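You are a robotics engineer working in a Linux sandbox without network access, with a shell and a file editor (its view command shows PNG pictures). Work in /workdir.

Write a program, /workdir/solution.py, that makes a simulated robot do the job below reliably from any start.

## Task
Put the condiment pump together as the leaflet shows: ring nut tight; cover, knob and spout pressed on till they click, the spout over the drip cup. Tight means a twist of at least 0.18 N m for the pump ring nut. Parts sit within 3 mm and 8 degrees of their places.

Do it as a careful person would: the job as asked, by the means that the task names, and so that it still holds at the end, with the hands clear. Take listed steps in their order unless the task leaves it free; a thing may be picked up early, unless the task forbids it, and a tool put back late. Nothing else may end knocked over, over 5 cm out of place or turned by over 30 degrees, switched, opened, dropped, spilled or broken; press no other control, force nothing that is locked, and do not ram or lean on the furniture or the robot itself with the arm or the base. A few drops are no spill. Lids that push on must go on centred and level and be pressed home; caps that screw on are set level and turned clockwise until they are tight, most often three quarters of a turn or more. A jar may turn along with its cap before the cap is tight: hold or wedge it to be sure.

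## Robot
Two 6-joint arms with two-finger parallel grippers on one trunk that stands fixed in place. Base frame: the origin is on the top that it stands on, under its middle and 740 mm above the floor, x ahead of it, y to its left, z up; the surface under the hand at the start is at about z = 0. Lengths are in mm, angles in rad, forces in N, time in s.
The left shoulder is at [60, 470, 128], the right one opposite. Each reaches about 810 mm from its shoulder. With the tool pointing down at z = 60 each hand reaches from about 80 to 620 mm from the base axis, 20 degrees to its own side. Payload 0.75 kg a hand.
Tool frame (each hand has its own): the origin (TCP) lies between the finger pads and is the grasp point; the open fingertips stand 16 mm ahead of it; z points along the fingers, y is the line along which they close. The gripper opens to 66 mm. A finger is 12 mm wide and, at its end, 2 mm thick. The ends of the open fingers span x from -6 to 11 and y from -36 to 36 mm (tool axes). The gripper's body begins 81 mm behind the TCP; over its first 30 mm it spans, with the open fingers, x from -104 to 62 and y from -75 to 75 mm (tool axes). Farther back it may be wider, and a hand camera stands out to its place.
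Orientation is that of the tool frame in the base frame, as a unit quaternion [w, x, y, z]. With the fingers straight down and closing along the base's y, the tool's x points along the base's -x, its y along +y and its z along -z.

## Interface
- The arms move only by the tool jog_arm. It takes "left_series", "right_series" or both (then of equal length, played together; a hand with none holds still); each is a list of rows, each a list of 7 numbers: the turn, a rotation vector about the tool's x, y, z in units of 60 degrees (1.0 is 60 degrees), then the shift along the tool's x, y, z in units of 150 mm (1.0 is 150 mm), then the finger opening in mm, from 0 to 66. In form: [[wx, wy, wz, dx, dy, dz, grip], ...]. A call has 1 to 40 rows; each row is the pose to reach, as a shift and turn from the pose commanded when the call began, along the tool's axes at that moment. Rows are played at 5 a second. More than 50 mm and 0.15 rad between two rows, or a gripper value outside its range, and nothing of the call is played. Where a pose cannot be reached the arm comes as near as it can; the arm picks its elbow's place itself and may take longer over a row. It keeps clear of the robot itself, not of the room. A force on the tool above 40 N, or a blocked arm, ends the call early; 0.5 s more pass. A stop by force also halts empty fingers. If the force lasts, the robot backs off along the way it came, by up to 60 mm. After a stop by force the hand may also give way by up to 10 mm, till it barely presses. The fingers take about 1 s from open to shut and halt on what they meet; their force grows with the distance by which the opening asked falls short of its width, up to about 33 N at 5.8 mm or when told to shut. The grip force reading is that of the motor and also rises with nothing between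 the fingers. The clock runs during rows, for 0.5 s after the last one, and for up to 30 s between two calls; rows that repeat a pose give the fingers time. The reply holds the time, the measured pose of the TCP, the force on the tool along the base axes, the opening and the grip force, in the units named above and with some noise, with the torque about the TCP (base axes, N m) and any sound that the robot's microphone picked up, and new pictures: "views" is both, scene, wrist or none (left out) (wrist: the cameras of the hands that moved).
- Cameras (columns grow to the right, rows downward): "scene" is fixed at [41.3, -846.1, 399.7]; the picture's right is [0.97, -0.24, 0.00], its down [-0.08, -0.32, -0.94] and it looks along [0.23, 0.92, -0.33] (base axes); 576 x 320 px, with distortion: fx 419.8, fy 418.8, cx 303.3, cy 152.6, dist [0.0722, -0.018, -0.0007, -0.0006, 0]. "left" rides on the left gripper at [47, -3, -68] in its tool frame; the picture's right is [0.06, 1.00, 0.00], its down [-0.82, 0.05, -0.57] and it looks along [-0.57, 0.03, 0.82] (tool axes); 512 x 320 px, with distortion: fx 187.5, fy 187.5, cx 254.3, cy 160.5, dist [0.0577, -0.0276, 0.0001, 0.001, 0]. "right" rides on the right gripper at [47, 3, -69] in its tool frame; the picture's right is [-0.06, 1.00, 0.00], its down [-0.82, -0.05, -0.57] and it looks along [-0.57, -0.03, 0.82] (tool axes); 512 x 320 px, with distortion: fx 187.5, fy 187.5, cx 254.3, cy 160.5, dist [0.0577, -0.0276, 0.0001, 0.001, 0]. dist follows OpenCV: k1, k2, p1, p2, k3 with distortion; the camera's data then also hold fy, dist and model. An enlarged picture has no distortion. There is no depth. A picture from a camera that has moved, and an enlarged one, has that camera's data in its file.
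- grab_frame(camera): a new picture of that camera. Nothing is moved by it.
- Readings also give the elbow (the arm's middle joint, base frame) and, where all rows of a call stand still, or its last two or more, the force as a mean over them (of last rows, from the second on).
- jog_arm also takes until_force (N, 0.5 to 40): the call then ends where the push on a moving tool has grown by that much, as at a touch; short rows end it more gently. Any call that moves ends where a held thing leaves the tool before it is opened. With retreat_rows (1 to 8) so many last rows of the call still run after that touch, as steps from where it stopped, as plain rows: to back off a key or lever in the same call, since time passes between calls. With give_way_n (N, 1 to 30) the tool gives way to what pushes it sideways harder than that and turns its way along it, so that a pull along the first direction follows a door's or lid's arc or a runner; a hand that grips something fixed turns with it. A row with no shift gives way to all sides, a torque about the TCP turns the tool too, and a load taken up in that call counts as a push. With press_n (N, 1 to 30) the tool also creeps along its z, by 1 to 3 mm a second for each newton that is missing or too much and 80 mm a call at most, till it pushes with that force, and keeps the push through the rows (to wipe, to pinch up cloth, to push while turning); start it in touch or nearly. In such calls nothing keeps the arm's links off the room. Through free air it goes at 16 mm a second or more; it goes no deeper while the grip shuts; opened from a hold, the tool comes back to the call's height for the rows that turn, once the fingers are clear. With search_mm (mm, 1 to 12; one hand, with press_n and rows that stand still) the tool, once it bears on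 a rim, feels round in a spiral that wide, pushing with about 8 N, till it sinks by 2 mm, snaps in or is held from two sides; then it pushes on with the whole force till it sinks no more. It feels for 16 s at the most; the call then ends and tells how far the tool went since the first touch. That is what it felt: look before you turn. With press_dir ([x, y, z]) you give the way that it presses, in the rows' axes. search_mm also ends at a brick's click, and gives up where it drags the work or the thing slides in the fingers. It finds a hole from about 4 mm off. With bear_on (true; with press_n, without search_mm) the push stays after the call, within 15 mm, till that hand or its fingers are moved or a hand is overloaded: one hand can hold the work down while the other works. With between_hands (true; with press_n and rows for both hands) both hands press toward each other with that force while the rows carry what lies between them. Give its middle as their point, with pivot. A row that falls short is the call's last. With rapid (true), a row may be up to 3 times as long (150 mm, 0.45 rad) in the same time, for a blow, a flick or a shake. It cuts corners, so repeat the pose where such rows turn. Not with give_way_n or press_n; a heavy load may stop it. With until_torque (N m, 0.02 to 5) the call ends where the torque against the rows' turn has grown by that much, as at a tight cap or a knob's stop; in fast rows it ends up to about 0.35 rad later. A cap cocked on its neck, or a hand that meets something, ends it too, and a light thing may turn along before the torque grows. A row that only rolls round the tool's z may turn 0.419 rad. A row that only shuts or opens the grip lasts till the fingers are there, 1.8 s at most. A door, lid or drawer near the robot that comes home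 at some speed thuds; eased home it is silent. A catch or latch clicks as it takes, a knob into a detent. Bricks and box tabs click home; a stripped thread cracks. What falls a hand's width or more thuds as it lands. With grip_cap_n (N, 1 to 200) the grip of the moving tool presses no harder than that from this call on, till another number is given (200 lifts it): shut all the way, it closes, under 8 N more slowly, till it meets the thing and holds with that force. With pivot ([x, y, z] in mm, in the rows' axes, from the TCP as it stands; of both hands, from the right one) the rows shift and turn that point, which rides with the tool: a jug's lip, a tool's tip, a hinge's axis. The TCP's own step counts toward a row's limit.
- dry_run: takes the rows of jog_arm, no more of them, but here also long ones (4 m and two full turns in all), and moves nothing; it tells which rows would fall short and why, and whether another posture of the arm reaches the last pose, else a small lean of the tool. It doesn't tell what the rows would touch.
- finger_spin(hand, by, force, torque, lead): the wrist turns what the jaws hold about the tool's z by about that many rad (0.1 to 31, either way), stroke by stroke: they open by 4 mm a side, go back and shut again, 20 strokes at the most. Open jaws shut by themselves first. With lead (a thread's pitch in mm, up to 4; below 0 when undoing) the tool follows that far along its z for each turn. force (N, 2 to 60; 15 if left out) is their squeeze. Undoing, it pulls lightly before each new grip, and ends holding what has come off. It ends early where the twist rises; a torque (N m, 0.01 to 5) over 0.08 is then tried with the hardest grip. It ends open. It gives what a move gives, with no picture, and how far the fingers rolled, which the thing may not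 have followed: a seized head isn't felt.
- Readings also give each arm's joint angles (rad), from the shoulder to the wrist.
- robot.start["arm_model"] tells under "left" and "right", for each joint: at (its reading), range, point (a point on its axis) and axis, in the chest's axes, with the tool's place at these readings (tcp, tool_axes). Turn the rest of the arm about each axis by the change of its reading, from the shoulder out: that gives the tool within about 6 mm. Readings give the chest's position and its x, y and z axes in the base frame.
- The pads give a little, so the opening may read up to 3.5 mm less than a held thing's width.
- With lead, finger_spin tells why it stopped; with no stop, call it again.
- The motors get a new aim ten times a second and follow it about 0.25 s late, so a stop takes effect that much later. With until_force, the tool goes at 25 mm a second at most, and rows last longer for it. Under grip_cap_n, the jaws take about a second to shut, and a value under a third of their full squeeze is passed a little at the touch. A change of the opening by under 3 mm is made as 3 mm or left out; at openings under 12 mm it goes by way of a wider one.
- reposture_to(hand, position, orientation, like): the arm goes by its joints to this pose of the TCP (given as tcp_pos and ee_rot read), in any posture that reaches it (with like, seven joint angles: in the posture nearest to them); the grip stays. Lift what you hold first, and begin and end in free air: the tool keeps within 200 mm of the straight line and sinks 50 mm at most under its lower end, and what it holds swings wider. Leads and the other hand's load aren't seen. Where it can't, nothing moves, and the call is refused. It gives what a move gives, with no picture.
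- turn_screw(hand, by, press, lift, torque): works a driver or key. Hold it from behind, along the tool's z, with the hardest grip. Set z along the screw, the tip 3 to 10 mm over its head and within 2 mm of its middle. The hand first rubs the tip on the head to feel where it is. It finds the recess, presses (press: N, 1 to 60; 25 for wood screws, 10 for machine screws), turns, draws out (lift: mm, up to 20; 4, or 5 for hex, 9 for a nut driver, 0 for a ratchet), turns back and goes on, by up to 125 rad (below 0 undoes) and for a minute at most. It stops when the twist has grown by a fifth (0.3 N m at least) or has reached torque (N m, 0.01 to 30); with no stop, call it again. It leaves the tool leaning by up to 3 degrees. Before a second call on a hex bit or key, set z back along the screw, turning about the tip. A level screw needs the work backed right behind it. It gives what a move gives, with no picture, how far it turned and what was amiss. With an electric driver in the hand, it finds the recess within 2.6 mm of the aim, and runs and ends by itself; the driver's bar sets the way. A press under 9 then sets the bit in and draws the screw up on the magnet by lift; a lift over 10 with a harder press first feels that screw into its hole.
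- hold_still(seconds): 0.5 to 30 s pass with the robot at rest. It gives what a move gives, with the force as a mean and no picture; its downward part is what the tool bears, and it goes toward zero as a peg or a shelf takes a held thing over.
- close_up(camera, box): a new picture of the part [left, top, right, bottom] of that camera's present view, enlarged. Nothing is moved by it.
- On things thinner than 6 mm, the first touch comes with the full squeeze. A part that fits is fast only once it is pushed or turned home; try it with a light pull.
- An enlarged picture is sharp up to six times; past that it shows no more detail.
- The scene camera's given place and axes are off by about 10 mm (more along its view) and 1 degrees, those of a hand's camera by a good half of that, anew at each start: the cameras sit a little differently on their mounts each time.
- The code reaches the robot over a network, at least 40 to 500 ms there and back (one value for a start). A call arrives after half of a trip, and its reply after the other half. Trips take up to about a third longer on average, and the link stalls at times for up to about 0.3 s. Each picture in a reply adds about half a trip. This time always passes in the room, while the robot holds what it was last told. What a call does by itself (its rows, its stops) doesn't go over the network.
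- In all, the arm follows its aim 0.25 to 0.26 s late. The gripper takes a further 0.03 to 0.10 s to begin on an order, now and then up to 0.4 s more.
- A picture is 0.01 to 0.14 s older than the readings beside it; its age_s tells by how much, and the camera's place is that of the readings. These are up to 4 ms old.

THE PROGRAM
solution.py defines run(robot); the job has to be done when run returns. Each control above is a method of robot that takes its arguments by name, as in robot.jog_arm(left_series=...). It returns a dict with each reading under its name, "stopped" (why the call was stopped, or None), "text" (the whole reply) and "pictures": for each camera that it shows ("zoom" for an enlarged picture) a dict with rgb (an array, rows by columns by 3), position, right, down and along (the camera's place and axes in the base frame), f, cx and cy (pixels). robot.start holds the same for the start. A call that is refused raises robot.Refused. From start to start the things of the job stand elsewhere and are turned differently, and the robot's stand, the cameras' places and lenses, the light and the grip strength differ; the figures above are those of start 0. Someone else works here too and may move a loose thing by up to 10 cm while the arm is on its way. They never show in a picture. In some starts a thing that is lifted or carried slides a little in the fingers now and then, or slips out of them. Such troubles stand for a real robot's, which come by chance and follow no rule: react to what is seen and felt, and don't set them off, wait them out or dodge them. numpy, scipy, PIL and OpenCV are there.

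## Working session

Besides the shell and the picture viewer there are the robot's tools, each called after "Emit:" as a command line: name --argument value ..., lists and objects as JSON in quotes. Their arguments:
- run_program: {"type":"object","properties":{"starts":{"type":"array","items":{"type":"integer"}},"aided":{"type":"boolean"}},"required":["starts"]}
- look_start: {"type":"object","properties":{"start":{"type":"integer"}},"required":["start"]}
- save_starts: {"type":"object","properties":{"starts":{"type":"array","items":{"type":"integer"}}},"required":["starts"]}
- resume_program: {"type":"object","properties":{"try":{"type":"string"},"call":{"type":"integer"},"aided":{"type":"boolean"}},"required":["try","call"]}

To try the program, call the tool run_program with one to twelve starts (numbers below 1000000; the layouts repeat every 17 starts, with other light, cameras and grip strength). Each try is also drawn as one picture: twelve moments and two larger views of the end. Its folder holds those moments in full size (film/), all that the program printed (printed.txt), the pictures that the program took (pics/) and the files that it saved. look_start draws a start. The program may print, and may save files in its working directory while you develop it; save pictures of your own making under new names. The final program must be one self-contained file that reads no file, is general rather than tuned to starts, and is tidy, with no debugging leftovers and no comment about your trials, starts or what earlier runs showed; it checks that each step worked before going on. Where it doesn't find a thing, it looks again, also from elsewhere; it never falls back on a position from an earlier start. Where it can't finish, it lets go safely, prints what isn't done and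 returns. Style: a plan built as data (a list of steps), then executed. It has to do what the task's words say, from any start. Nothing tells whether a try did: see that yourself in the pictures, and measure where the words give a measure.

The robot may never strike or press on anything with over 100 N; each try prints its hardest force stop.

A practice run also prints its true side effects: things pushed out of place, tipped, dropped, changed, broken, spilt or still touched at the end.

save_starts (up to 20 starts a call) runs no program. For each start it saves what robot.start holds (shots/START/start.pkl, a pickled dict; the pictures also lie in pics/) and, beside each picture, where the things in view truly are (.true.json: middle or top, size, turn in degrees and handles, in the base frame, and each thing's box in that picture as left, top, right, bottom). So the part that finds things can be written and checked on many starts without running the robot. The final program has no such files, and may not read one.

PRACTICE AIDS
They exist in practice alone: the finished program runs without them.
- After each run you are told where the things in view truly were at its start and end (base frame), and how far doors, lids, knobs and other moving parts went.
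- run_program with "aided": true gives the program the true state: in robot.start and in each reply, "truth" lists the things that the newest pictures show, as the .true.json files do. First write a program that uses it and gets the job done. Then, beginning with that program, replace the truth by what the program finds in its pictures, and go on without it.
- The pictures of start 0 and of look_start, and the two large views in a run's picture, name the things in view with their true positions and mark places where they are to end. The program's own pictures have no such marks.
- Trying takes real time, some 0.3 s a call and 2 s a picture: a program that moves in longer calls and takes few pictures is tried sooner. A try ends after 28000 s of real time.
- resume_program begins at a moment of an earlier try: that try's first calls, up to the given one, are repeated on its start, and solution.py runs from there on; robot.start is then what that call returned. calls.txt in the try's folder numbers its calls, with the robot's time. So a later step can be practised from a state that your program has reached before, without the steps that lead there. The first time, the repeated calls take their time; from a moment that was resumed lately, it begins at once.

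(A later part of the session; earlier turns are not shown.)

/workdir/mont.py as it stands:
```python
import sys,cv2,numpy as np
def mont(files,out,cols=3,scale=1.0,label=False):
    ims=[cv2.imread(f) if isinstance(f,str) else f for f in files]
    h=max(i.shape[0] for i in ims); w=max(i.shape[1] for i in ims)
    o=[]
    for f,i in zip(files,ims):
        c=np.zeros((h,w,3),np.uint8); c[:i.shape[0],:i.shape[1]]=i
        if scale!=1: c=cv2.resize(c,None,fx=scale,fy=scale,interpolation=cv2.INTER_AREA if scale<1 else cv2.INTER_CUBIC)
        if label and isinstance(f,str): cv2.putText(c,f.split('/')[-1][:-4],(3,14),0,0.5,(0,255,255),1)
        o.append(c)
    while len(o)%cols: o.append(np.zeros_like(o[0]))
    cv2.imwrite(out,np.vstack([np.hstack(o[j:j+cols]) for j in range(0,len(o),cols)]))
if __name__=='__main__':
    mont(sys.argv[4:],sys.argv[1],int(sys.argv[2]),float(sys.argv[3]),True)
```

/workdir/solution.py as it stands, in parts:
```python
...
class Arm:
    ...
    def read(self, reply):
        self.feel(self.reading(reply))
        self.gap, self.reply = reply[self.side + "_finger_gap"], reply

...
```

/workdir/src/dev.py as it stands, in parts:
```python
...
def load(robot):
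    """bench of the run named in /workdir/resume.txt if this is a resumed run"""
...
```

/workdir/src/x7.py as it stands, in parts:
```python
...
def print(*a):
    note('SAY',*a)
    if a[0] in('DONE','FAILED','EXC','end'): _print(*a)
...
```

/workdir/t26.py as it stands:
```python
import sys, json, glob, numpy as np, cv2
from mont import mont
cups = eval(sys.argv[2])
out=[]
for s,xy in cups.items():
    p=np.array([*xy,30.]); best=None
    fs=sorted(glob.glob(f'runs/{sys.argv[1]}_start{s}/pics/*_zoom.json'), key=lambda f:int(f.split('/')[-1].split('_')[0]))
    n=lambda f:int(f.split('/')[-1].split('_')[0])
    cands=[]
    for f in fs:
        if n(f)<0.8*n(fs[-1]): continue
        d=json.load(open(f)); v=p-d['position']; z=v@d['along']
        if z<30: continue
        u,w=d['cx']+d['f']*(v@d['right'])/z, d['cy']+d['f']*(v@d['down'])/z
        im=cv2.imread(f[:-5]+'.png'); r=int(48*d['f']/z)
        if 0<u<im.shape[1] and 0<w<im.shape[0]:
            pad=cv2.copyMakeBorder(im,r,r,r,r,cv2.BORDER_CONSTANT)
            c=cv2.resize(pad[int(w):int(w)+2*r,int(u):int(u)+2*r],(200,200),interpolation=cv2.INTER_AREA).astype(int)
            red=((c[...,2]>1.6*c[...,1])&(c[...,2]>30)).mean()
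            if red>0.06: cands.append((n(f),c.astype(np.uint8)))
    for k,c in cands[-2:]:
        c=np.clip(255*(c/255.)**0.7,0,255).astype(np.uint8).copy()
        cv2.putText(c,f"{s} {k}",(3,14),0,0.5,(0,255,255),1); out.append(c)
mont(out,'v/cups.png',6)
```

View /workdir/v/cups.png

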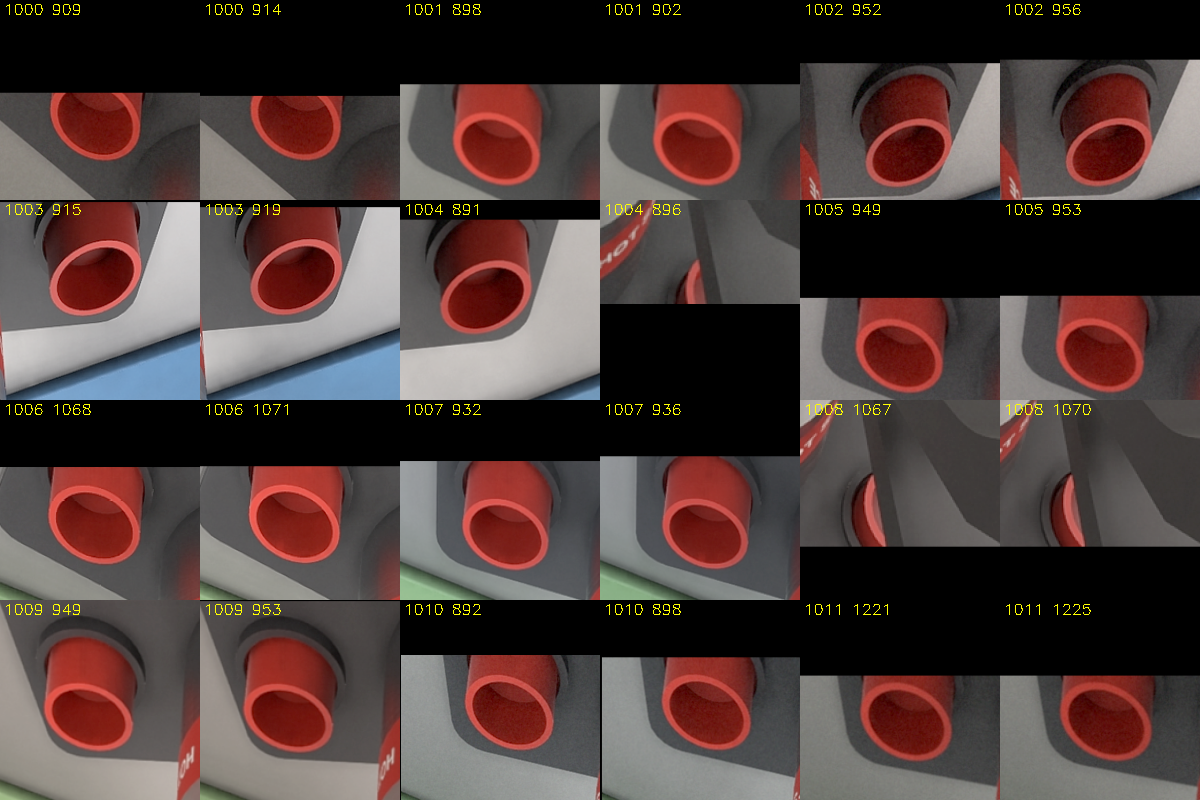

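```bash
cd /workdir && for s in 1005 1006 1011; do echo == $s; cat runs/050_start$s/printed.txt; done; grep -n -i "heard\|thud\|pop\|stopp" runs/050_start1005/calls.txt | head; sed -n 1,20p solution.py
```

```text
== 1005
cover: clicked home
plunger: the right arm was stopped: stopped in row 10 (right hand): the held thing left the tool; the commanded pose is now the measured one
nut: tight at 0.53 N m
knob: clicked home
spout: clicked home
The pump is together.
== 1006
cover: clicked home
nut: tight at 0.58 N m
knob: clicked home
spout: the spout did not click
spout: clicked home
The pump is together.
== 1011
cover: clicked home
nut: tight at 0.42 N m
knob: clicked home
spout: the spout has moved
spout: the spout has moved
spout: clicked home
The pump is together.
"""Assemble the condiment pump with two arms.

The hand cameras match outline models of the parts to the edges in their pictures. One Kalman
filter turns these matches into the places of the parts and the errors of the arms. PLAN, at the
end of the file, lists the leaflet's steps; each is carried out, checked and, if need be, repeated.

Lengths are in mm and angles in rad. A pose is a 4 x 4 matrix, a twist is a shift and a turn.
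"""
from contextlib import suppress
from dataclasses import dataclass, replace
from functools import cache, cached_property, partial
from itertools import cycle, islice, product

import cv2
import numpy as np
from numpy.linalg import inv, norm
from scipy.spatial import ConvexHull, cKDTree
from scipy.spatial.transform import Rotation

DEG = np.pi / 180
```

Emit:
run_program --starts '[1014,1015,1016,2006,2007,2013,2014,2015,2016,2017]'

```text
start 1014: the program ran to its end; ended at 1920 s after 927 calls; force stops 0; side effects: none; picture: runs/051_start1014/film.png
truly, at the start (base frame, mm): pump jar middle [331.0, 58.0, 56.0], turned -99.0 degrees; pump barrel middle [358.0, 394.0, 62.0], turned -67.0 degrees; pump spring middle [441.0, 400.0, 32.0], turned 179.0 degrees; pump plunger middle [382.0, -220.0, 49.0], turned 90.0 degrees; portion collar middle [434.0, -336.0, 12.0], turned -176.0 degrees; drip cup middle [443.0, -271.0, 19.0], turned -82.0 degrees; pump cover middle [251.0, 264.0, 20.0], turned -113.0 degrees; pump ring nut middle [235.0, -185.0, 17.0], turned -148.0 degrees; pump knob middle [214.0, -292.0, 18.0], turned 54.0 degrees; pump spout middle [344.0, -369.0, 30.0], turned -110.0 degrees; condiment pump leaflet middle [597.0, 10.0, 133.0], turned -90.0 degrees; green drying tray middle [327.0, -295.0, 8.0], turned -90.0 degrees; blue drying tray middle [327.0, 315.0, 15.0], turned -90.0 degrees
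truly, at the end (base frame, mm): pump jar middle [331.0, 58.0, 56.0], turned -99.0 degrees; pump barrel middle [366.0, 51.0, 89.0], turned -137.0 degrees; valve ball middle [366.0, 51.0, 41.0], turned 7.0 degrees; pump spring middle [366.0, 51.0, 81.0], turned 98.0 degrees; pump plunger middle [367.0, 52.0, 153.0], turned 36.0 degrees; portion collar middle [366.0, 52.0, 159.0], turned 144.0 degrees; drip cup middle [268.0, 67.0, 27.0], turned 113.0 degrees; pump cover middle [366.0, 52.0, 120.0], turned -99.0 degrees; pump ring nut middle [366.0, 52.0, 139.0], turned 148.0 degrees; pump knob middle [367.0, 52.0, 202.0], turned -76.0 degrees; pump spout middle [296.0, 63.0, 145.0], turned -99.0 degrees; green drying tray middle [327.0, -295.0, 8.0], turned -90.0 degrees; blue drying tray middle [327.0, 315.0, 15.0], turned -90.0 degrees
cover: clicked home
nut: tight at 0.59 N m
knob: clicked home
cup: the cup has moved
spout: clicked home
The pump is together.

start 1015: the program ran to its end; ended at 2234 s after 915 calls; force stops 0; side effects: none; picture: runs/051_start1015/film.png
truly, at the start (base frame, mm): pump jar middle [336.0, 45.0, 56.0], turned -109.0 degrees; pump barrel middle [430.0, 425.0, 62.0], turned 170.0 degrees; pump spring middle [444.0, 288.0, 32.0], turned 96.0 degrees; pump plunger middle [382.0, -170.0, 49.0], turned 90.0 degrees; portion collar middle [421.0, -325.0, 12.0], turned 138.0 degrees; drip cup middle [448.0, -164.0, 19.0], turned -67.0 degrees; pump cover middle [272.0, 315.0, 20.0], turned -55.0 degrees; pump ring nut middle [237.0, -170.0, 17.0], turned -90.0 degrees; pump spout middle [345.0, -320.0, 32.0], turned -110.0 degrees; green drying tray middle [327.0, -245.0, 8.0], turned -90.0 degrees;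 condiment pump leaflet middle [597.0, 60.0, 133.0], turned -90.0 degrees; blue drying tray middle [327.0, 365.0, 15.0], turned -90.0 degrees
truly, at the end (base frame, mm): pump jar middle [336.0, 46.0, 56.0], turned -109.0 degrees; pump barrel middle [369.0, 34.0, 89.0], turned 91.0 degrees; pump spring middle [368.0, 34.0, 81.0], turned 86.0 degrees; pump plunger middle [369.0, 34.0, 153.0], turned 85.0 degrees; portion collar middle [369.0, 34.0, 159.0], turned 59.0 degrees; drip cup middle [275.0, 66.0, 27.0], turned 35.0 degrees; pump cover middle [369.0, 34.0, 120.0], turned -109.0 degrees; pump ring nut middle [369.0, 34.0, 139.0], turned 140.0 degrees; pump knob middle [369.0, 34.0, 202.0], turned -99.0 degrees; pump spout middle [303.0, 58.0, 145.0], turned -110.0 degrees; blue drying tray middle [327.0, 365.0, 15.0], turned -90.0 degrees; green drying tray middle [326.0, -245.0, 8.0], turned -90.0 degrees
cover: clicked home
nut: tight at 0.60 N m
knob: clicked home
spout: clicked home
The pump is together.

start 1016: the program ran to its end; ended at 1847 s after 859 calls; force stops 0; side effects: none; picture: runs/051_start1016/film.png
truly, at the start (base frame, mm): pump jar middle [292.0, 28.0, 56.0], turned -77.0 degrees; pump barrel middle [424.0, 415.0, 62.0], turned 112.0 degrees; valve ball middle [246.0, 444.0, 11.0], turned 69.0 degrees; pump spring middle [405.0, 320.0, 32.0], turned -96.0 degrees; pump plunger middle [382.0, -220.0, 49.0], turned 90.0 degrees; portion collar middle [278.0, -379.0, 12.0], turned 19.0 degrees; drip cup middle [374.0, -314.0, 19.0], turned 177.0 degrees; pump cover middle [232.0, 269.0, 20.0], turned 178.0 degrees; pump ring nut middle [236.0, -205.0, 17.0], turned 3.0 degrees; pump knob middle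 [224.0, -278.0, 18.0], turned -2.0 degrees; pump spout middle [344.0, -369.0, 30.0], turned -110.0 degrees; green drying tray middle [327.0, -295.0, 8.0], turned -90.0 degrees; condiment pump leaflet middle [597.0, 10.0, 133.0], turned -90.0 degrees; blue drying tray middle [327.0, 315.0, 15.0], turned -90.0 degrees
truly, at the end (base frame, mm): pump jar middle [292.0, 28.0, 56.0], turned -77.0 degrees; pump barrel middle [326.0, 35.0, 89.0], turned 67.0 degrees; valve ball middle [326.0, 35.0, 41.0], turned 63.0 degrees; pump spring middle [326.0, 35.0, 81.0], turned -60.0 degrees; pump plunger middle [327.0, 35.0, 153.0], turned 99.0 degrees; portion collar middle [327.0, 35.0, 159.0], turned -56.0 degrees; drip cup middle [230.0, 13.0, 27.0], turned 101.0 degrees; pump cover middle [326.0, 36.0, 120.0], turned -77.0 degrees; pump ring nut middle [326.0, 36.0, 139.0], turned -131.0 degrees; pump knob middle [327.0, 35.0, 202.0], turned -80.0 degrees; pump spout middle [258.0, 20.0, 145.0], turned -77.0 degrees; blue drying tray middle [327.0, 315.0, 15.0], turned -90.0 degrees; green drying tray middle [327.0, -295.0, 8.0], turned -90.0 degrees
cover: clicked home
nut: the nut has moved
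nut: tight at 0.48 N m
knob: clicked home
spout: clicked home
The pump is together.

start 2006: the program ran to its end; ended at 2183 s after 965 calls; force stops 0; side effects: none; picture: runs/051_start2006/film.png
truly, at the start (base frame, mm): pump jar middle [285.0, 31.0, 56.0], turned -115.0 degrees; pump barrel middle [390.0, 241.0, 62.0], turned -124.0 degrees; valve ball middle [146.0, 372.0, 7.0], turned 72.0 degrees; pump spring middle [372.0, 428.0, 32.0], turned 151.0 degrees; pump plunger middle [382.0, -220.0, 49.0], turned 90.0 degrees; portion collar middle [315.0, -286.0, 12.0], turned 153.0 degrees; drip cup middle [414.0, -305.0, 19.0], turned 70.0 degrees; pump cover middle [249.0, 284.0, 20.0], turned -107.0 degrees; pump ring nut middle [204.0, -225.0, 17.0], turned 57.0 degrees; pump knob middle [237.0, -356.0, 18.0], turned -2.0 degrees; pump spout middle [344.0, -369.0, 30.0], turned -110.0 degrees; green drying tray middle [327.0, -295.0, 8.0], turned -90.0 degrees; condiment pump leaflet middle [597.0, 10.0, 133.0], turned -90.0 degrees; blue drying tray middle [327.0, 315.0, 15.0], turned -90.0 degrees
truly, at the end (base frame, mm): pump jar middle [285.0, 31.0, 56.0], turned -115.0 degrees; pump barrel middle [317.0, 17.0, 89.0], turned 137.0 degrees; valve ball middle [317.0, 17.0, 41.0], turned 124.0 degrees; pump spring middle [316.0, 17.0, 81.0], turned -167.0 degrees; pump plunger middle [317.0, 17.0, 153.0], turned 128.0 degrees; portion collar middle [317.0, 16.0, 159.0], turned 54.0 degrees; drip cup middle [226.0, 58.0, 27.0], turned 105.0 degrees; pump cover middle [317.0, 16.0, 120.0], turned -115.0 degrees; pump ring nut middle [317.0, 16.0, 139.0], turned -52.0 degrees; pump knob middle [317.0, 17.0, 202.0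], turned -100.0 degrees; pump spout middle [253.0, 46.0, 145.0], turned -115.0 degrees; green drying tray middle [327.0, -295.0, 8.0], turned -90.0 degrees; blue drying tray middle [327.0, 315.0, 15.0], turned -90.0 degrees
cover: clicked home
nut: tight at 0.51 N m
knob: clicked home
spout: clicked home
The pump is together.

start 2007: the program ran to its end; ended at 1704 s after 843 calls; force stops 0; side effects: none; picture: runs/051_start2007/film.png
truly, at the start (base frame, mm): pump jar middle [339.0, -60.0, 56.0], turned -120.0 degrees; pump barrel middle [330.0, 333.0, 62.0], turned -90.0 degrees; pump spring middle [408.0, 247.0, 32.0], turned 83.0 degrees; pump plunger middle [382.0, -270.0, 49.0], turned 90.0 degrees; portion collar middle [279.0, -418.0, 12.0], turned -29.0 degrees; drip cup middle [429.0, -393.0, 19.0], turned 11.0 degrees; pump cover middle [221.0, 206.0, 20.0], turned -1.0 degrees; pump ring nut middle [274.0, -275.0, 17.0], turned 120.0 degrees; pump knob middle [184.0, -341.0, 18.0], turned 35.0 degrees; pump spout middle [399.0, -490.0, 15.0], turned -99.0 degrees; green drying tray middle [327.0, -345.0, 8.0], turned -90.0 degrees; blue drying tray middle [327.0, 265.0, 15.0], turned -90.0 degrees
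truly, at the end (base frame, mm): pump jar middle [338.0, -61.0, 56.0], turned -120.0 degrees; pump barrel middle [368.0, -78.0, 89.0], turned -58.0 degrees; pump spring middle [368.0, -77.0, 81.0], turned 119.0 degrees; pump plunger middle [368.0, -78.0, 153.0], turned 120.0 degrees; portion collar middle [368.0, -79.0, 159.0], turned -134.0 degrees; drip cup middle [281.0, -29.0, 27.0], turned 101.0 degrees; pump cover middle [369.0, -79.0, 120.0], turned -120.0 degrees; pump ring nut middle [369.0, -79.0, 139.0], turned -33.0 degrees; pump knob middle [368.0, -78.0, 202.0], turned -55.0 degrees; pump spout middle [308.0, -43.0, 145.0], turned -121.0 degrees; green drying tray middle [327.0, -345.0, 8.0], turned -90.0 degrees; blue drying tray middle [327.0, 265.0, 15.0], turned -90.0 degrees
cover: clicked home
nut: tight at 0.47 N m
knob: clicked home
spout: clicked home
The pump is together.

start 2013: the program ran to its end; ended at 1896 s after 906 calls; force stops 0; side effects: none; picture: runs/051_start2013/film.png
truly, at the start (base frame, mm): pump jar middle [288.0, 84.0, 56.0], turned -72.0 degrees; pump barrel middle [456.0, 284.0, 62.0], turned -141.0 degrees; valve ball middle [229.0, 471.0, 11.0], turned 104.0 degrees; pump spring middle [452.0, 410.0, 32.0], turned 173.0 degrees; pump plunger middle [353.0, -170.0, 49.0], turned 84.0 degrees; portion collar middle [377.0, -307.0, 12.0], turned 130.0 degrees; drip cup middle [309.0, -222.0, 19.0], turned -22.0 degrees; pump cover middle [272.0, 315.0, 20.0], turned -55.0 degrees; pump ring nut middle [209.0, -156.0, 17.0], turned -96.0 degrees; pump knob middle [192.0, -274.0, 18.0], turned 16.0 degrees; pump spout middle [303.0, -388.0, 14.0], turned -120.0 degrees; green drying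 tray middle [291.0, -239.0, 8.0], turned -96.0 degrees; condiment pump leaflet middle [597.0, 60.0, 133.0], turned -90.0 degrees; blue drying tray middle [327.0, 365.0, 15.0], turned -90.0 degrees
truly, at the end (base frame, mm): pump jar middle [288.0, 84.0, 56.0], turned -72.0 degrees; pump barrel middle [322.0, 94.0, 89.0], turned 178.0 degrees; valve ball middle [322.0, 94.0, 41.0], turned 19.0 degrees; pump spring middle [322.0, 94.0, 81.0], turned -142.0 degrees; pump plunger middle [322.0, 95.0, 153.0], turned 57.0 degrees; portion collar middle [322.0, 94.0, 159.0], turned 77.0 degrees; drip cup middle [226.0, 64.0, 27.0], turned -99.0 degrees; pump cover middle [322.0, 95.0, 120.0], turned -72.0 degrees; pump ring nut middle [322.0, 95.0, 139.0], turned 166.0 degrees; pump knob middle [322.0, 95.0, 202.0], turned -14.0 degrees; pump spout middle [254.0, 74.0, 145.0], turned -73.0 degrees; blue drying tray middle [327.0, 365.0, 15.0], turned -90.0 degrees; green drying tray middle [291.0, -239.0, 8.0], turned -96.0 degrees
cover: clicked home
nut: tight at 0.48 N m
knob: the knob has moved
knob: clicked home
spout: clicked home
The pump is together.

start 2014: the program ran to its end; ended at 2024 s after 922 calls; force stops 0; side effects: none; picture: runs/051_start2014/film.png
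truly, at the start (base frame, mm): pump jar middle [296.0, 6.0, 56.0], turned -74.0 degrees; pump barrel middle [318.0, 424.0, 62.0], turned -139.0 degrees; valve ball middle [236.0, 429.0, 11.0], turned -74.0 degrees; pump spring middle [430.0, 318.0, 32.0], turned -50.0 degrees; pump plunger middle [382.0, -220.0, 49.0], turned 90.0 degrees; portion collar middle [312.0, -220.0, 12.0], turned 90.0 degrees; drip cup middle [360.0, -280.0, 19.0], turned 48.0 degrees; pump cover middle [237.0, 270.0, 20.0], turned -27.0 degrees; pump ring nut middle [247.0, -242.0, 17.0], turned -91.0 degrees; pump knob middle [181.0, -337.0, 18.0], turned 21.0 degrees; pump spout middle [391.0, -431.0, 15.0], turned -150.0 degrees; green drying tray middle [327.0, -295.0, 8.0], turned -90.0 degrees; condiment pump leaflet middle [597.0, 10.0, 133.0], turned -90.0 degrees; blue drying tray middle [327.0, 315.0, 15.0], turned -90.0 degrees
truly, at the end (base frame, mm): pump jar middle [296.0, 6.0, 56.0], turned -74.0 degrees; pump barrel middle [330.0, 16.0, 89.0], turned 143.0 degrees; valve ball middle [330.0, 16.0, 41.0], turned 38.0 degrees; pump spring middle [330.0, 15.0, 81.0], turned -35.0 degrees; pump plunger middle [330.0, 16.0, 153.0], turned 119.0 degrees; portion collar middle [329.0, 16.0, 159.0], turned -29.0 degrees; drip cup middle [234.0, -11.0, 27.0], turned -42.0 degrees; pump cover middle [330.0, 16.0, 120.0], turned -74.0 degrees; pump ring nut middle [330.0, 16.0, 139.0], turned 72.0 degrees; pump knob middle [330.0, 16.0, 202.0], turned -83.0 degrees; pump spout middle [262.0, -3.0, 145.0], turned -75.0 degrees; green drying tray middle [327.0, -295.0, 8.0], turned -90.0 degrees; blue drying tray middle [327.0, 315.0, 15.0], turned -90.0 degrees
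cover: the cover has moved
cover: clicked home
nut: tight at 0.54 N m
knob: clicked home
spout: clicked home
The pump is together.

start 2015: the program ran to its end; ended at 1790 s after 863 calls; force stops 0; side effects: none; picture: runs/051_start2015/film.png
truly, at the start (base frame, mm): pump jar middle [307.0, -53.0, 56.0], turned -112.0 degrees; pump barrel middle [321.0, 337.0, 62.0], turned -25.0 degrees; pump spring middle [371.0, 188.0, 32.0], turned 22.0 degrees; pump plunger middle [382.0, -270.0, 49.0], turned 90.0 degrees; portion collar middle [434.0, -398.0, 12.0], turned -107.0 degrees; drip cup middle [462.0, -348.0, 19.0], turned -4.0 degrees; pump cover middle [249.0, 229.0, 20.0], turned 2.0 degrees; pump ring nut middle [212.0, -248.0, 17.0], turned -139.0 degrees; pump knob middle [180.0, -335.0, 18.0], turned 86.0 degrees; pump spout middle [442.0, -473.0, 12.0], turned 156.0 degrees; green drying tray middle [327.0, -345.0, 8.0], turned -90.0 degrees; blue drying tray middle [327.0, 265.0, 15.0], turned -90.0 degrees
truly, at the end (base frame, mm): pump jar middle [307.0, -53.0, 56.0], turned -112.0 degrees; pump barrel middle [339.0, -66.0, 89.0], turned -43.0 degrees; pump plunger middle [339.0, -66.0, 153.0], turned 158.0 degrees; portion collar middle [339.0, -66.0, 159.0], turned -129.0 degrees; drip cup middle [247.0, -29.0, 27.0], turned 97.0 degrees; pump cover middle [339.0, -67.0, 120.0], turned -113.0 degrees; pump ring nut middle [339.0, -67.0, 139.0], turned 159.0 degrees; pump knob middle [339.0, -66.0, 202.0], turned 4.0 degrees; pump spout middle [274.0, -40.0, 145.0], turned -111.0 degrees; green drying tray middle [327.0, -345.0, 8.0], turned -90.0 degrees; blue drying tray middle [327.0, 265.0, 15.0],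 turned -90.0 degrees
cover: clicked home
nut: tight at 0.54 N m
knob: clicked home
spout: clicked home
The pump is together.

start 2016: the program ran to its end; ended at 1990 s after 930 calls; force stops 0; side effects: none; picture: runs/051_start2016/film.png
truly, at the start (base frame, mm): pump jar middle [367.0, 7.0, 56.0], turned -78.0 degrees; pump barrel middle [417.0, 416.0, 62.0], turned 34.0 degrees; valve ball middle [175.0, 177.0, 19.0], turned -142.0 degrees; pump spring middle [462.0, 363.0, 32.0], turned -99.0 degrees; pump plunger middle [382.0, -220.0, 49.0], turned 90.0 degrees; portion collar middle [290.0, -391.0, 12.0], turned -46.0 degrees; drip cup middle [322.0, -305.0, 19.0], turned 90.0 degrees; pump cover middle [272.0, 265.0, 20.0], turned -55.0 degrees; pump knob middle [180.0, -341.0, 18.0], turned -117.0 degrees; pump spout middle [384.0, -455.0, 9.0], turned 54.0 degrees; green drying tray middle [327.0, -295.0, 8.0], turned -90.0 degrees; condiment pump leaflet middle [597.0, 10.0, 133.0], turned -90.0 degrees; blue drying tray middle [327.0, 315.0, 15.0], turned -90.0 degrees
truly, at the end (base frame, mm): pump jar middle [367.0, 7.0, 56.0], turned -78.0 degrees; pump barrel middle [400.0, 14.0, 89.0], turned -46.0 degrees; pump spring middle [400.0, 15.0, 81.0], turned 161.0 degrees; portion collar middle [401.0, 15.0, 159.0], turned -156.0 degrees; drip cup middle [303.0, -7.0, 27.0], turned -3.0 degrees; pump cover middle [401.0, 14.0, 120.0], turned -77.0 degrees; pump ring nut middle [401.0, 14.0, 139.0], turned 48.0 degrees; pump knob middle [401.0, 15.0, 202.0], turned 106.0 degrees; pump spout middle [332.0, -1.0, 145.0], turned -78.0 degrees; blue drying tray middle [327.0, 315.0, 15.0], turned -90.0 degrees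; green drying tray middle [327.0, -295.0, 8.0], turned -90.0 degrees
cover: clicked home
nut: tight at 0.66 N m
knob: clicked home
spout: clicked home
The pump is together.

start 2017: the program ran to its end; ended at 1994 s after 915 calls; force stops 0; side effects: none; picture: runs/051_start2017/film.png
truly, at the start (base frame, mm): pump jar middle [331.0, 58.0, 56.0], turned -99.0 degrees; pump barrel middle [358.0, 394.0, 62.0], turned -67.0 degrees; pump spring middle [441.0, 400.0, 32.0], turned 179.0 degrees; pump plunger middle [382.0, -220.0, 49.0], turned 90.0 degrees; portion collar middle [434.0, -336.0, 12.0], turned -176.0 degrees; drip cup middle [443.0, -271.0, 19.0], turned -82.0 degrees; pump cover middle [251.0, 264.0, 20.0], turned -113.0 degrees; pump ring nut middle [235.0, -185.0, 17.0], turned -148.0 degrees; pump knob middle [214.0, -292.0, 18.0], turned 54.0 degrees; pump spout middle [344.0, -369.0, 30.0], turned -110.0 degrees; green drying tray middle [327.0, -295.0, 8.0], turned -90.0 degrees; condiment pump leaflet middle [597.0, 10.0, 133.0], turned -90.0 degrees; blue drying tray middle [327.0, 315.0, 15.0], turned -90.0 degrees
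truly, at the end (base frame, mm): pump jar middle [331.0, 59.0, 56.0], turned -98.0 degrees; pump barrel middle [366.0, 54.0, 89.0], turned -136.0 degrees; valve ball middle [366.0, 54.0, 41.0], turned -132.0 degrees; pump spring middle [366.0, 55.0, 81.0], turned 105.0 degrees; pump plunger middle [367.0, 54.0, 153.0], turned 36.0 degrees; portion collar middle [366.0, 54.0, 159.0], turned 145.0 degrees; drip cup middle [268.0, 69.0, 27.0], turned 145.0 degrees; pump cover middle [366.0, 54.0, 120.0], turned -99.0 degrees; pump ring nut middle [366.0, 54.0, 139.0], turned 89.0 degrees; pump knob middle [367.0, 54.0, 202.0], turned -75.0 degrees; pump spout middle [296.0, 62.0, 145.0], turned -94.0 degrees; blue drying tray middle [327.0, 315.0, 15.0], turned -90.0 degrees; green drying tray middle [326.0, -294.0, 8.0], turned -90.0 degrees
cover: the cover has moved
cover: clicked home
nut: tight at 0.60 N m
knob: clicked home
spout: clicked home
The pump is together.
```

```bash
cd /workdir && awk '{t=$2; if (t-p>25) print $0, " gap", t-p; p=t}' runs/050_start1011/calls.txt | tail -50; sed -n 1375,1436p solution.py; sed -n 1634,1690p solution.py
```

```text
def find_again(bench, thing):
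    """Search for a thing that is not where it was: first nearby, then on the whole table."""
    last, thing.found = thing.centre * (1, 1, 0), False
    arms = free_arms(bench, last)
    leads = search(bench, arms[0], [thing], [last + shift for shift in (0, 70 * Y, -70 * Y, 60 * X, -70 * X)], True)
    for arm in arms:
        aims = sweep(bench, arm) + [X * x + 0.12 * Y * arm.origin[1, 3] for x in (230, 400)]
        leads += search(bench, arm, [thing], aims + bench.random.uniform(-30, 30, 3) * (1, 1, 0), True)
    if thing.found:
        return
    merit, _, guess = max(leads, key=lambda lead: lead[0], default=(0, thing, None))
    if merit < FAIR_MATCH:
        thing.put(None, pose(last - thing.middle), EXACT)
        raise Trouble(f"the {thing.name} is nowhere to be seen")
    suppose(thing, guess, 6)
    thing.found = True


def nipple_support(arm, picture, cover):
    """How well a picture shows the cover's nipple at each of 120 turns of the cover."""
    supports = []
    for yaw in yaws(3):
        view = inv(arm.camera.pose) @ cover.pose @ yaw
        points, tangents = outline(cover.solids[1:], inv(view)[:3, 3], 1)
        supports.append(picture.support(moved(view, points)[None], tangents @ view[:3, :3].T, 2)[0])
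    return np.array(supports)


def revisit(bench, thing):
    """Look at a loose thing from near by and from two sides; search for it if it has gone."""
    for _ in range(3):
        if not thing.found or bench.letdowns(thing, thing.centre) > 1:
            find_again(bench, thing)
        arm = free_arms(bench, thing.centre)[0]
        verdicts, supports = [], 0
        for turn in (-35, 35):
            bench.visit(arm, thing.centre, turn, 60, 170 + thing.radius)
            picture = bench.photograph(arm, thing.cloud)
            verdicts.append(bench.register(arm, picture, thing, 2))
            if thing.name == "ball":
                bench.register(arm, picture, min(bench.trays, key=lambda tray: norm(tray.centre - thing.centre)), 4)
            if thing.name == "cover":
                supports += nipple_support(arm, picture, thing)
        if not (verdicts[-1] or verdicts == [True, None]):
            bench.missed.append((thing, thing.centre))
            thing.found = False
            continue
        if thing.name == "cover":
            thing.put(None, thing.pose @ yaws(3)[supports.argmax()], spread(1, 0.3, 0.2, 3))
            bench.register(arm, picture, thing, 2)
        return settle(bench, thing)
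    raise Trouble(f"the {thing.name} does not show clearly")


def settle(bench, thing):
    """Take it that a thing which is nearly on the floor rests on it."""
    lowest = thing.cloud[thing.cloud[:, 2].argmin()]
    rise = bench.floor(lowest[None])[0] - lowest[2]
    if abs(rise) < 3.5:
        thing.observe(None, np.r_[Z, np.cross(lowest, Z)] @ adjoint(thing.pose), rise, 0.4)


def sight(bench, arm, thing):
    return bench.register(arm, bench.photograph(arm, thing.cloud), thing)


def expect(bench, arm, thing):
    if sight(bench, arm, thing) is False:
        bench.missed.append((thing, thing.centre))
        raise Trouble(f"the {thing.name} has moved")


def approach(bench, thing, hold):
    """Bring a hand to a thing by eye."""
    arm, hold.arm.hold = hold.arm, hold
    bench.tried.append(thing.pose @ hold.grasp)
    arm.grip(hold.grip.opening)
    bench.travel(arm, arm.joints_for(backed(thing.pose @ hold.grasp, BACK)))
    expect(bench, arm, thing)
    for distance, within in (*[(22, 1.6)] * 3, *[(0, 0.9)] * 4, *[(0, 1.5)] * 4):
        aim = backed(thing.pose @ hold.grasp, distance)
        if norm(aim[:3, 3] - arm.tool.pose[:3, 3]) > within:
            arm.line(aim)
            expect(bench, arm, thing)


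def seize(bench, thing, hold):
    approach(bench, thing, hold)
    hold.arm.grip(0)
    if not hold_is_on(hold):
        raise Trouble(f"the fingers closed to {hold.arm.gap:.0f} mm on the {thing.name}")


def hold_is_on(hold):
    return -4.5 < hold.arm.gap - hold.grip.width < 2.5


def take_along(bench, thing, hold):
    """From now on a thing rides in a hand, whose pads have put it midway between them."""
    thing.attach(hold.arm.tool)
    hold.arm.held = thing
    loosen(thing, SEIZING)
    middle = moved(thing.local, hold.grip.point)
    thing.observe(thing.parent, np.r_[Y, np.cross(middle, Y)] @ adjoint(thing.local), -middle[1], 0.3)
    sight(bench, hold.arm, thing)


def pick_up(bench, thing, hold, lift=LIFT):
    arm = hold.arm
    seize(bench, thing, hold)
    take_along(bench, thing, hold)
    for height in (12, 18, lift - 30):
        arm.line(raised(arm.tool.pose, height), free=False)
    loosen(thing, SLIDING)
    sight(bench, arm, thing)


def let_go(arm):
    """Open a hand and back it off."""
```

```bash
cd /workdir && cat > t25.py <<'EOF'
import sys, json, glob, numpy as np, cv2
from mont import mont
jars = {1015:(369,34),2007:(368,-78),2015:(339,-66),2016:(400,14),1016:(326,35),2013:(322,94)}
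out=[]
for s,xy in jars.items():
    got=[]
    for f in sorted(glob.glob(f'runs/051_start{s}/pics/*_zoom.json'), key=lambda f:int(f.split('/')[-1].split('_')[0])):
        d=json.load(open(f))
        if d['f']>720 and np.linalg.norm(np.subtract(d['position'][:2],xy))<38 and 255<d['position'][2]<315 and -0.99<d['along'][2]<-0.9:
            got.append(f[:-5]+'.png')
    print(s,[g.split('/')[-1][:3] for g in got])
    pick=[got[1],got[3]] if len(got)>=4 else got[:2]
    for p in pick:
        im=cv2.imread(p); im=cv2.resize(im,(300,188),interpolation=cv2.INTER_AREA)
        cv2.putText(im,f"{s} {p.split('/')[-1][:3]}",(3,14),0,0.5,(0,255,255),1); out.append(im)
mont(out,'v/barrels.png',4)
EOF
rm -f v/barrels.png v/cups.png; python t25.py; python t26.py 051 "{1014:(268,67),1015:(275,66),1016:(230,13),2006:(226,58),2007:(281,-29),2013:(226,64),2014:(234,-11),2015:(247,-29),2016:(303,-7),2017:(268,69)}"; cmp solution.py final_v1.py
```

```text
1015 ['366', '369', '426', '428']
2007 ['351', '353', '422', '424']
2015 ['365', '367', '431', '433']
2016 ['362', '365', '413', '415']
1016 ['353', '355', '413', '415']
2013 ['362', '364', '433', '435']
```

View /workdir/v/barrels.png

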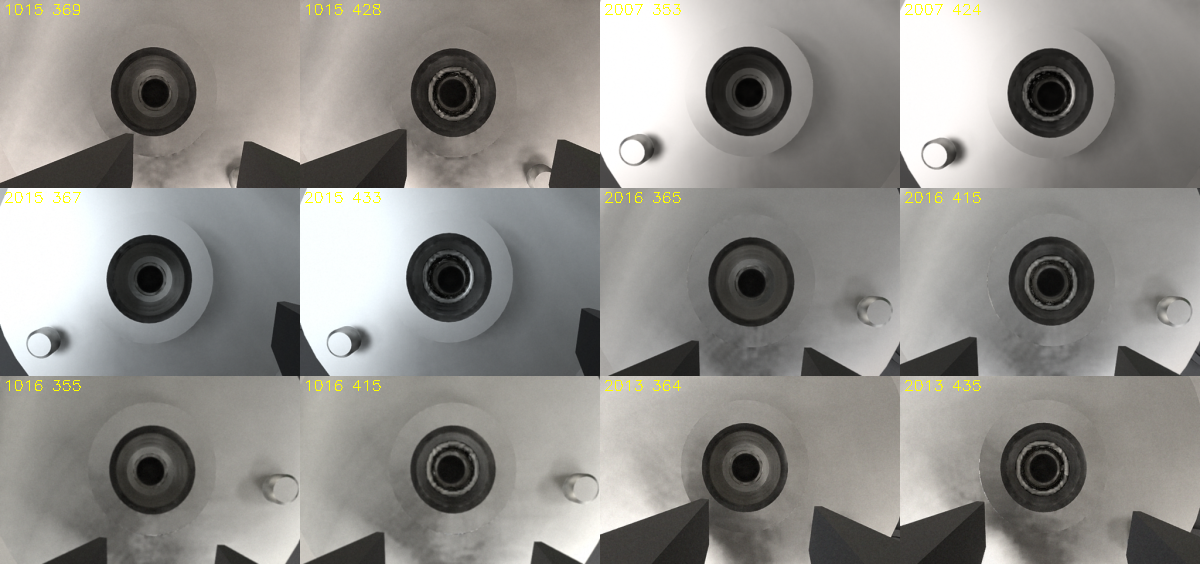

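View /workdir/v/cups.png

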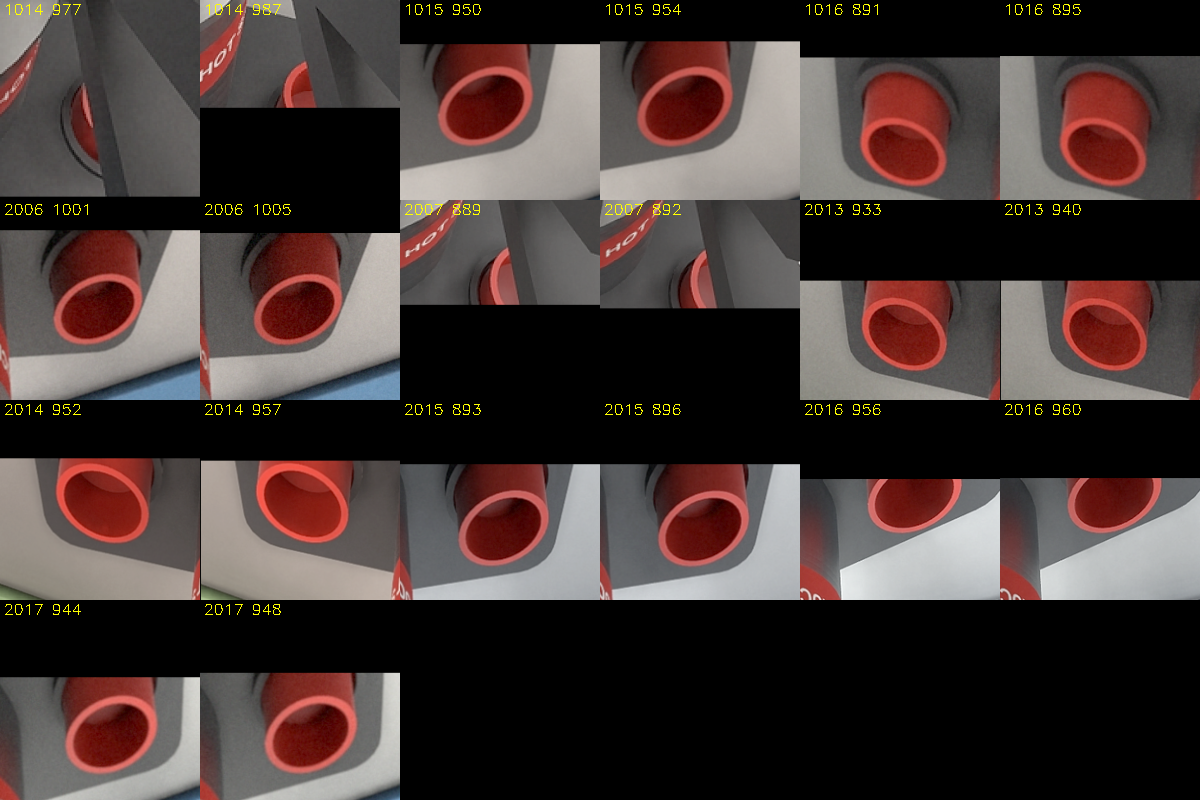

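View /workdir/runs/051_start2016/film.png

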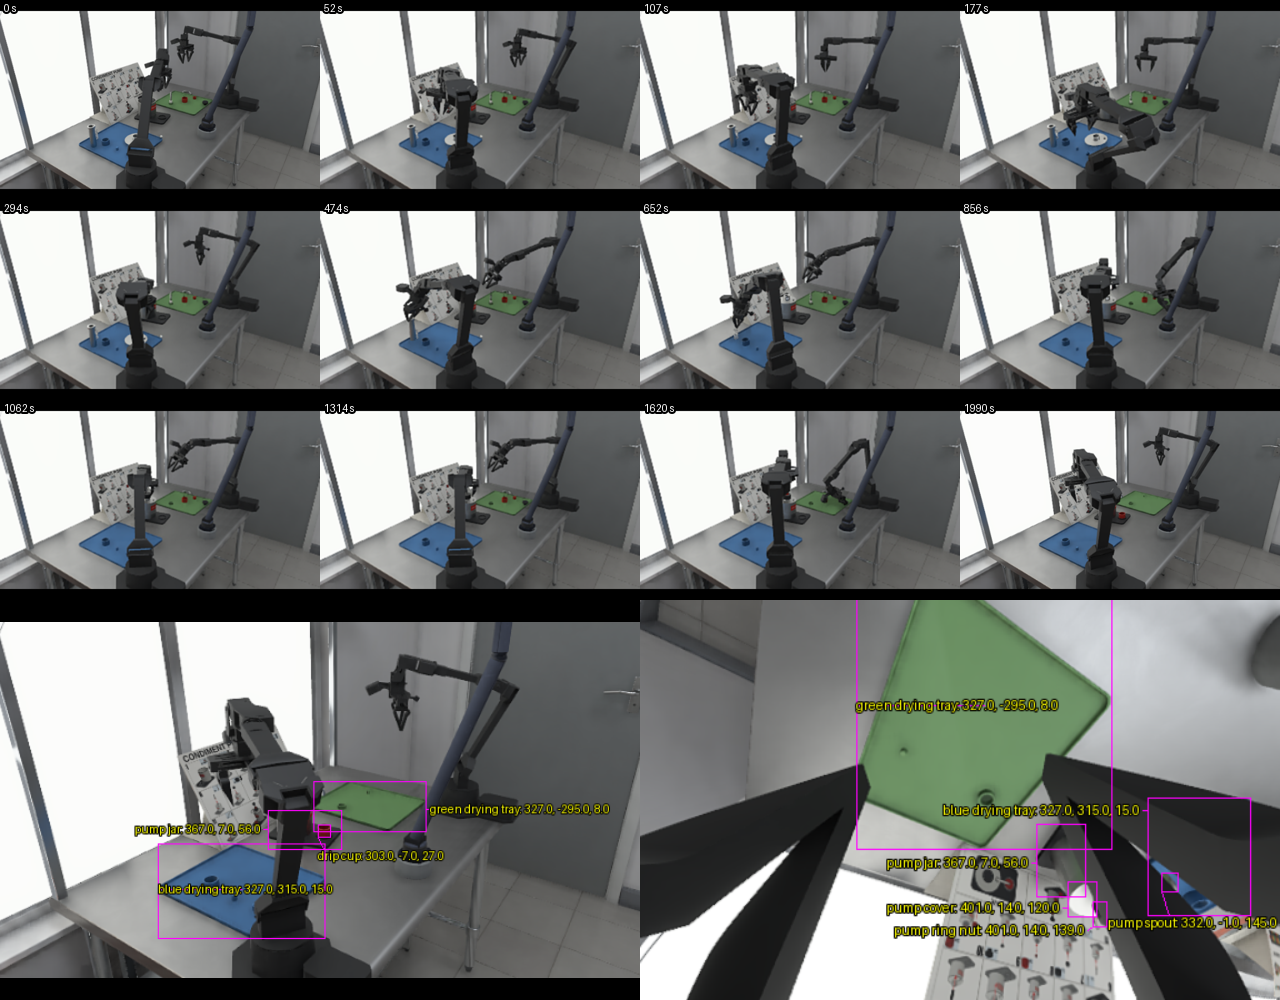

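```bash
cd /workdir && python - <<'EOF'
import glob,cv2,numpy as np
from mont import mont
fs=[f for f in sorted(glob.glob('runs/051_start2016/pics/*_zoom.png'), key=lambda f:int(f.split('/')[-1].split('_')[0])) if 335<int(f.split('/')[-1].split('_')[0])<=365]
print(fs)
out=[]
for f in fs[-9:]:
    im=cv2.resize(cv2.imread(f),(400,250),interpolation=cv2.INTER_AREA)
    im=np.clip(255*(im/255.)**0.7,0,255).astype(np.uint8)
    cv2.putText(im,f.split('/')[-1][:3],(3,14),0,0.5,(0,255,255),1); out.append(im)
mont(out,'v/ball2016.png',3)
EOF
grep -n -i "open(\|truth\|pickle\|imwrite\|np.load\|debug\|start [0-9]" solution.py; awk 'length>120' solution.py | wc -l; python -c "import ast;ast.parse(open('solution.py').read());print('parses')"; cmp solution.py runs/051_start2017/solution.py && echo same as tested; grep -h "tight at" runs/049*/printed.txt runs/050*/printed.txt runs/051*/printed.txt | sort | sed -n '1p;$p'; grep -l "has moved" runs/049*/printed.txt runs/050*/printed.txt runs/051*/printed.txt | wc -l; cat runs/049*/printed.txt runs/050*/printed.txt runs/051*/printed.txt | grep -v "tight at" | sort | uniq -c
```

```text
['runs/051_start2016/pics/338_zoom.png', 'runs/051_start2016/pics/342_zoom.png', 'runs/051_start2016/pics/345_zoom.png', 'runs/051_start2016/pics/346_zoom.png', 'runs/051_start2016/pics/347_zoom.png', 'runs/051_start2016/pics/349_zoom.png', 'runs/051_start2016/pics/350_zoom.png', 'runs/051_start2016/pics/353_zoom.png', 'runs/051_start2016/pics/354_zoom.png', 'runs/051_start2016/pics/362_zoom.png', 'runs/051_start2016/pics/365_zoom.png']
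0
parses
same as tested
nut: tight at 0.39 N m
nut: tight at 0.72 N m
9
     24 The pump is together.
      1 collar: the collar has moved
     24 cover: clicked home
      4 cover: the cover has moved
      1 cup: the cup has moved
     24 knob: clicked home
      1 knob: the knob has moved
      1 nut: the nut has moved
      1 plunger: the right arm was stopped: stopped in row 10 (right hand): the held thing left the tool; the commanded pose is now the measured one
     24 spout: clicked home
      1 spout: the spout did not click
      2 spout: the spout has moved
```

View /workdir/v/ball2016.png

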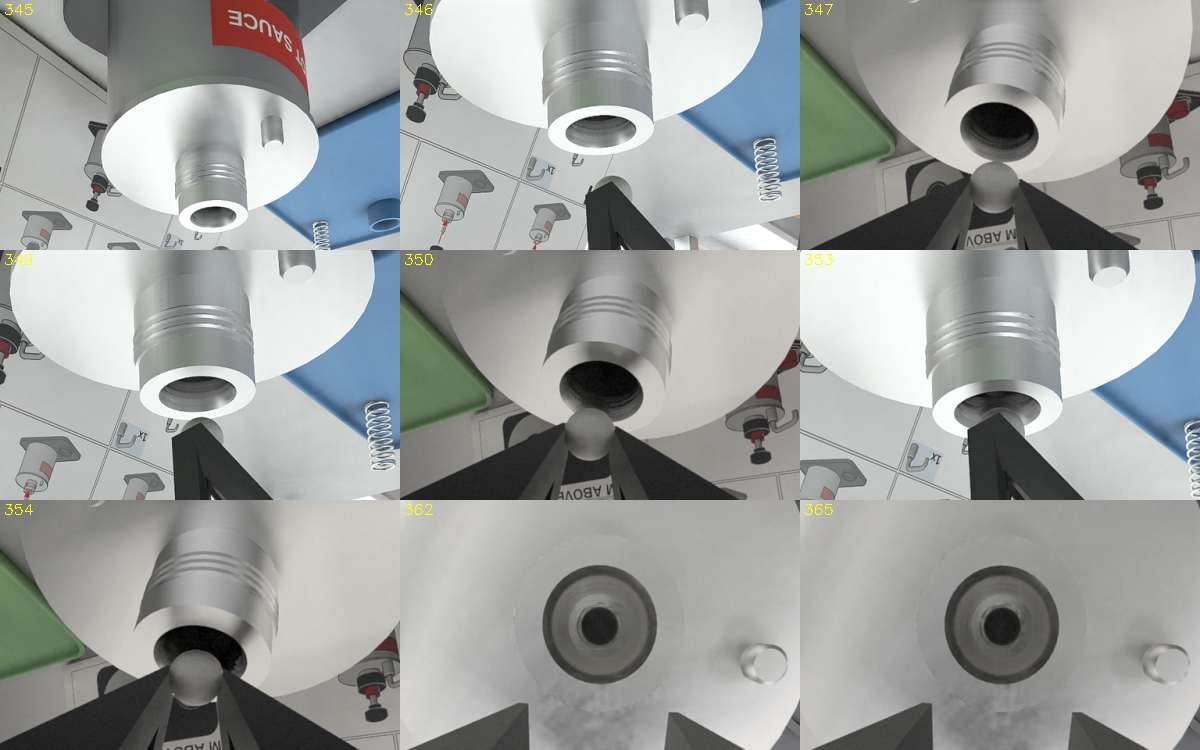

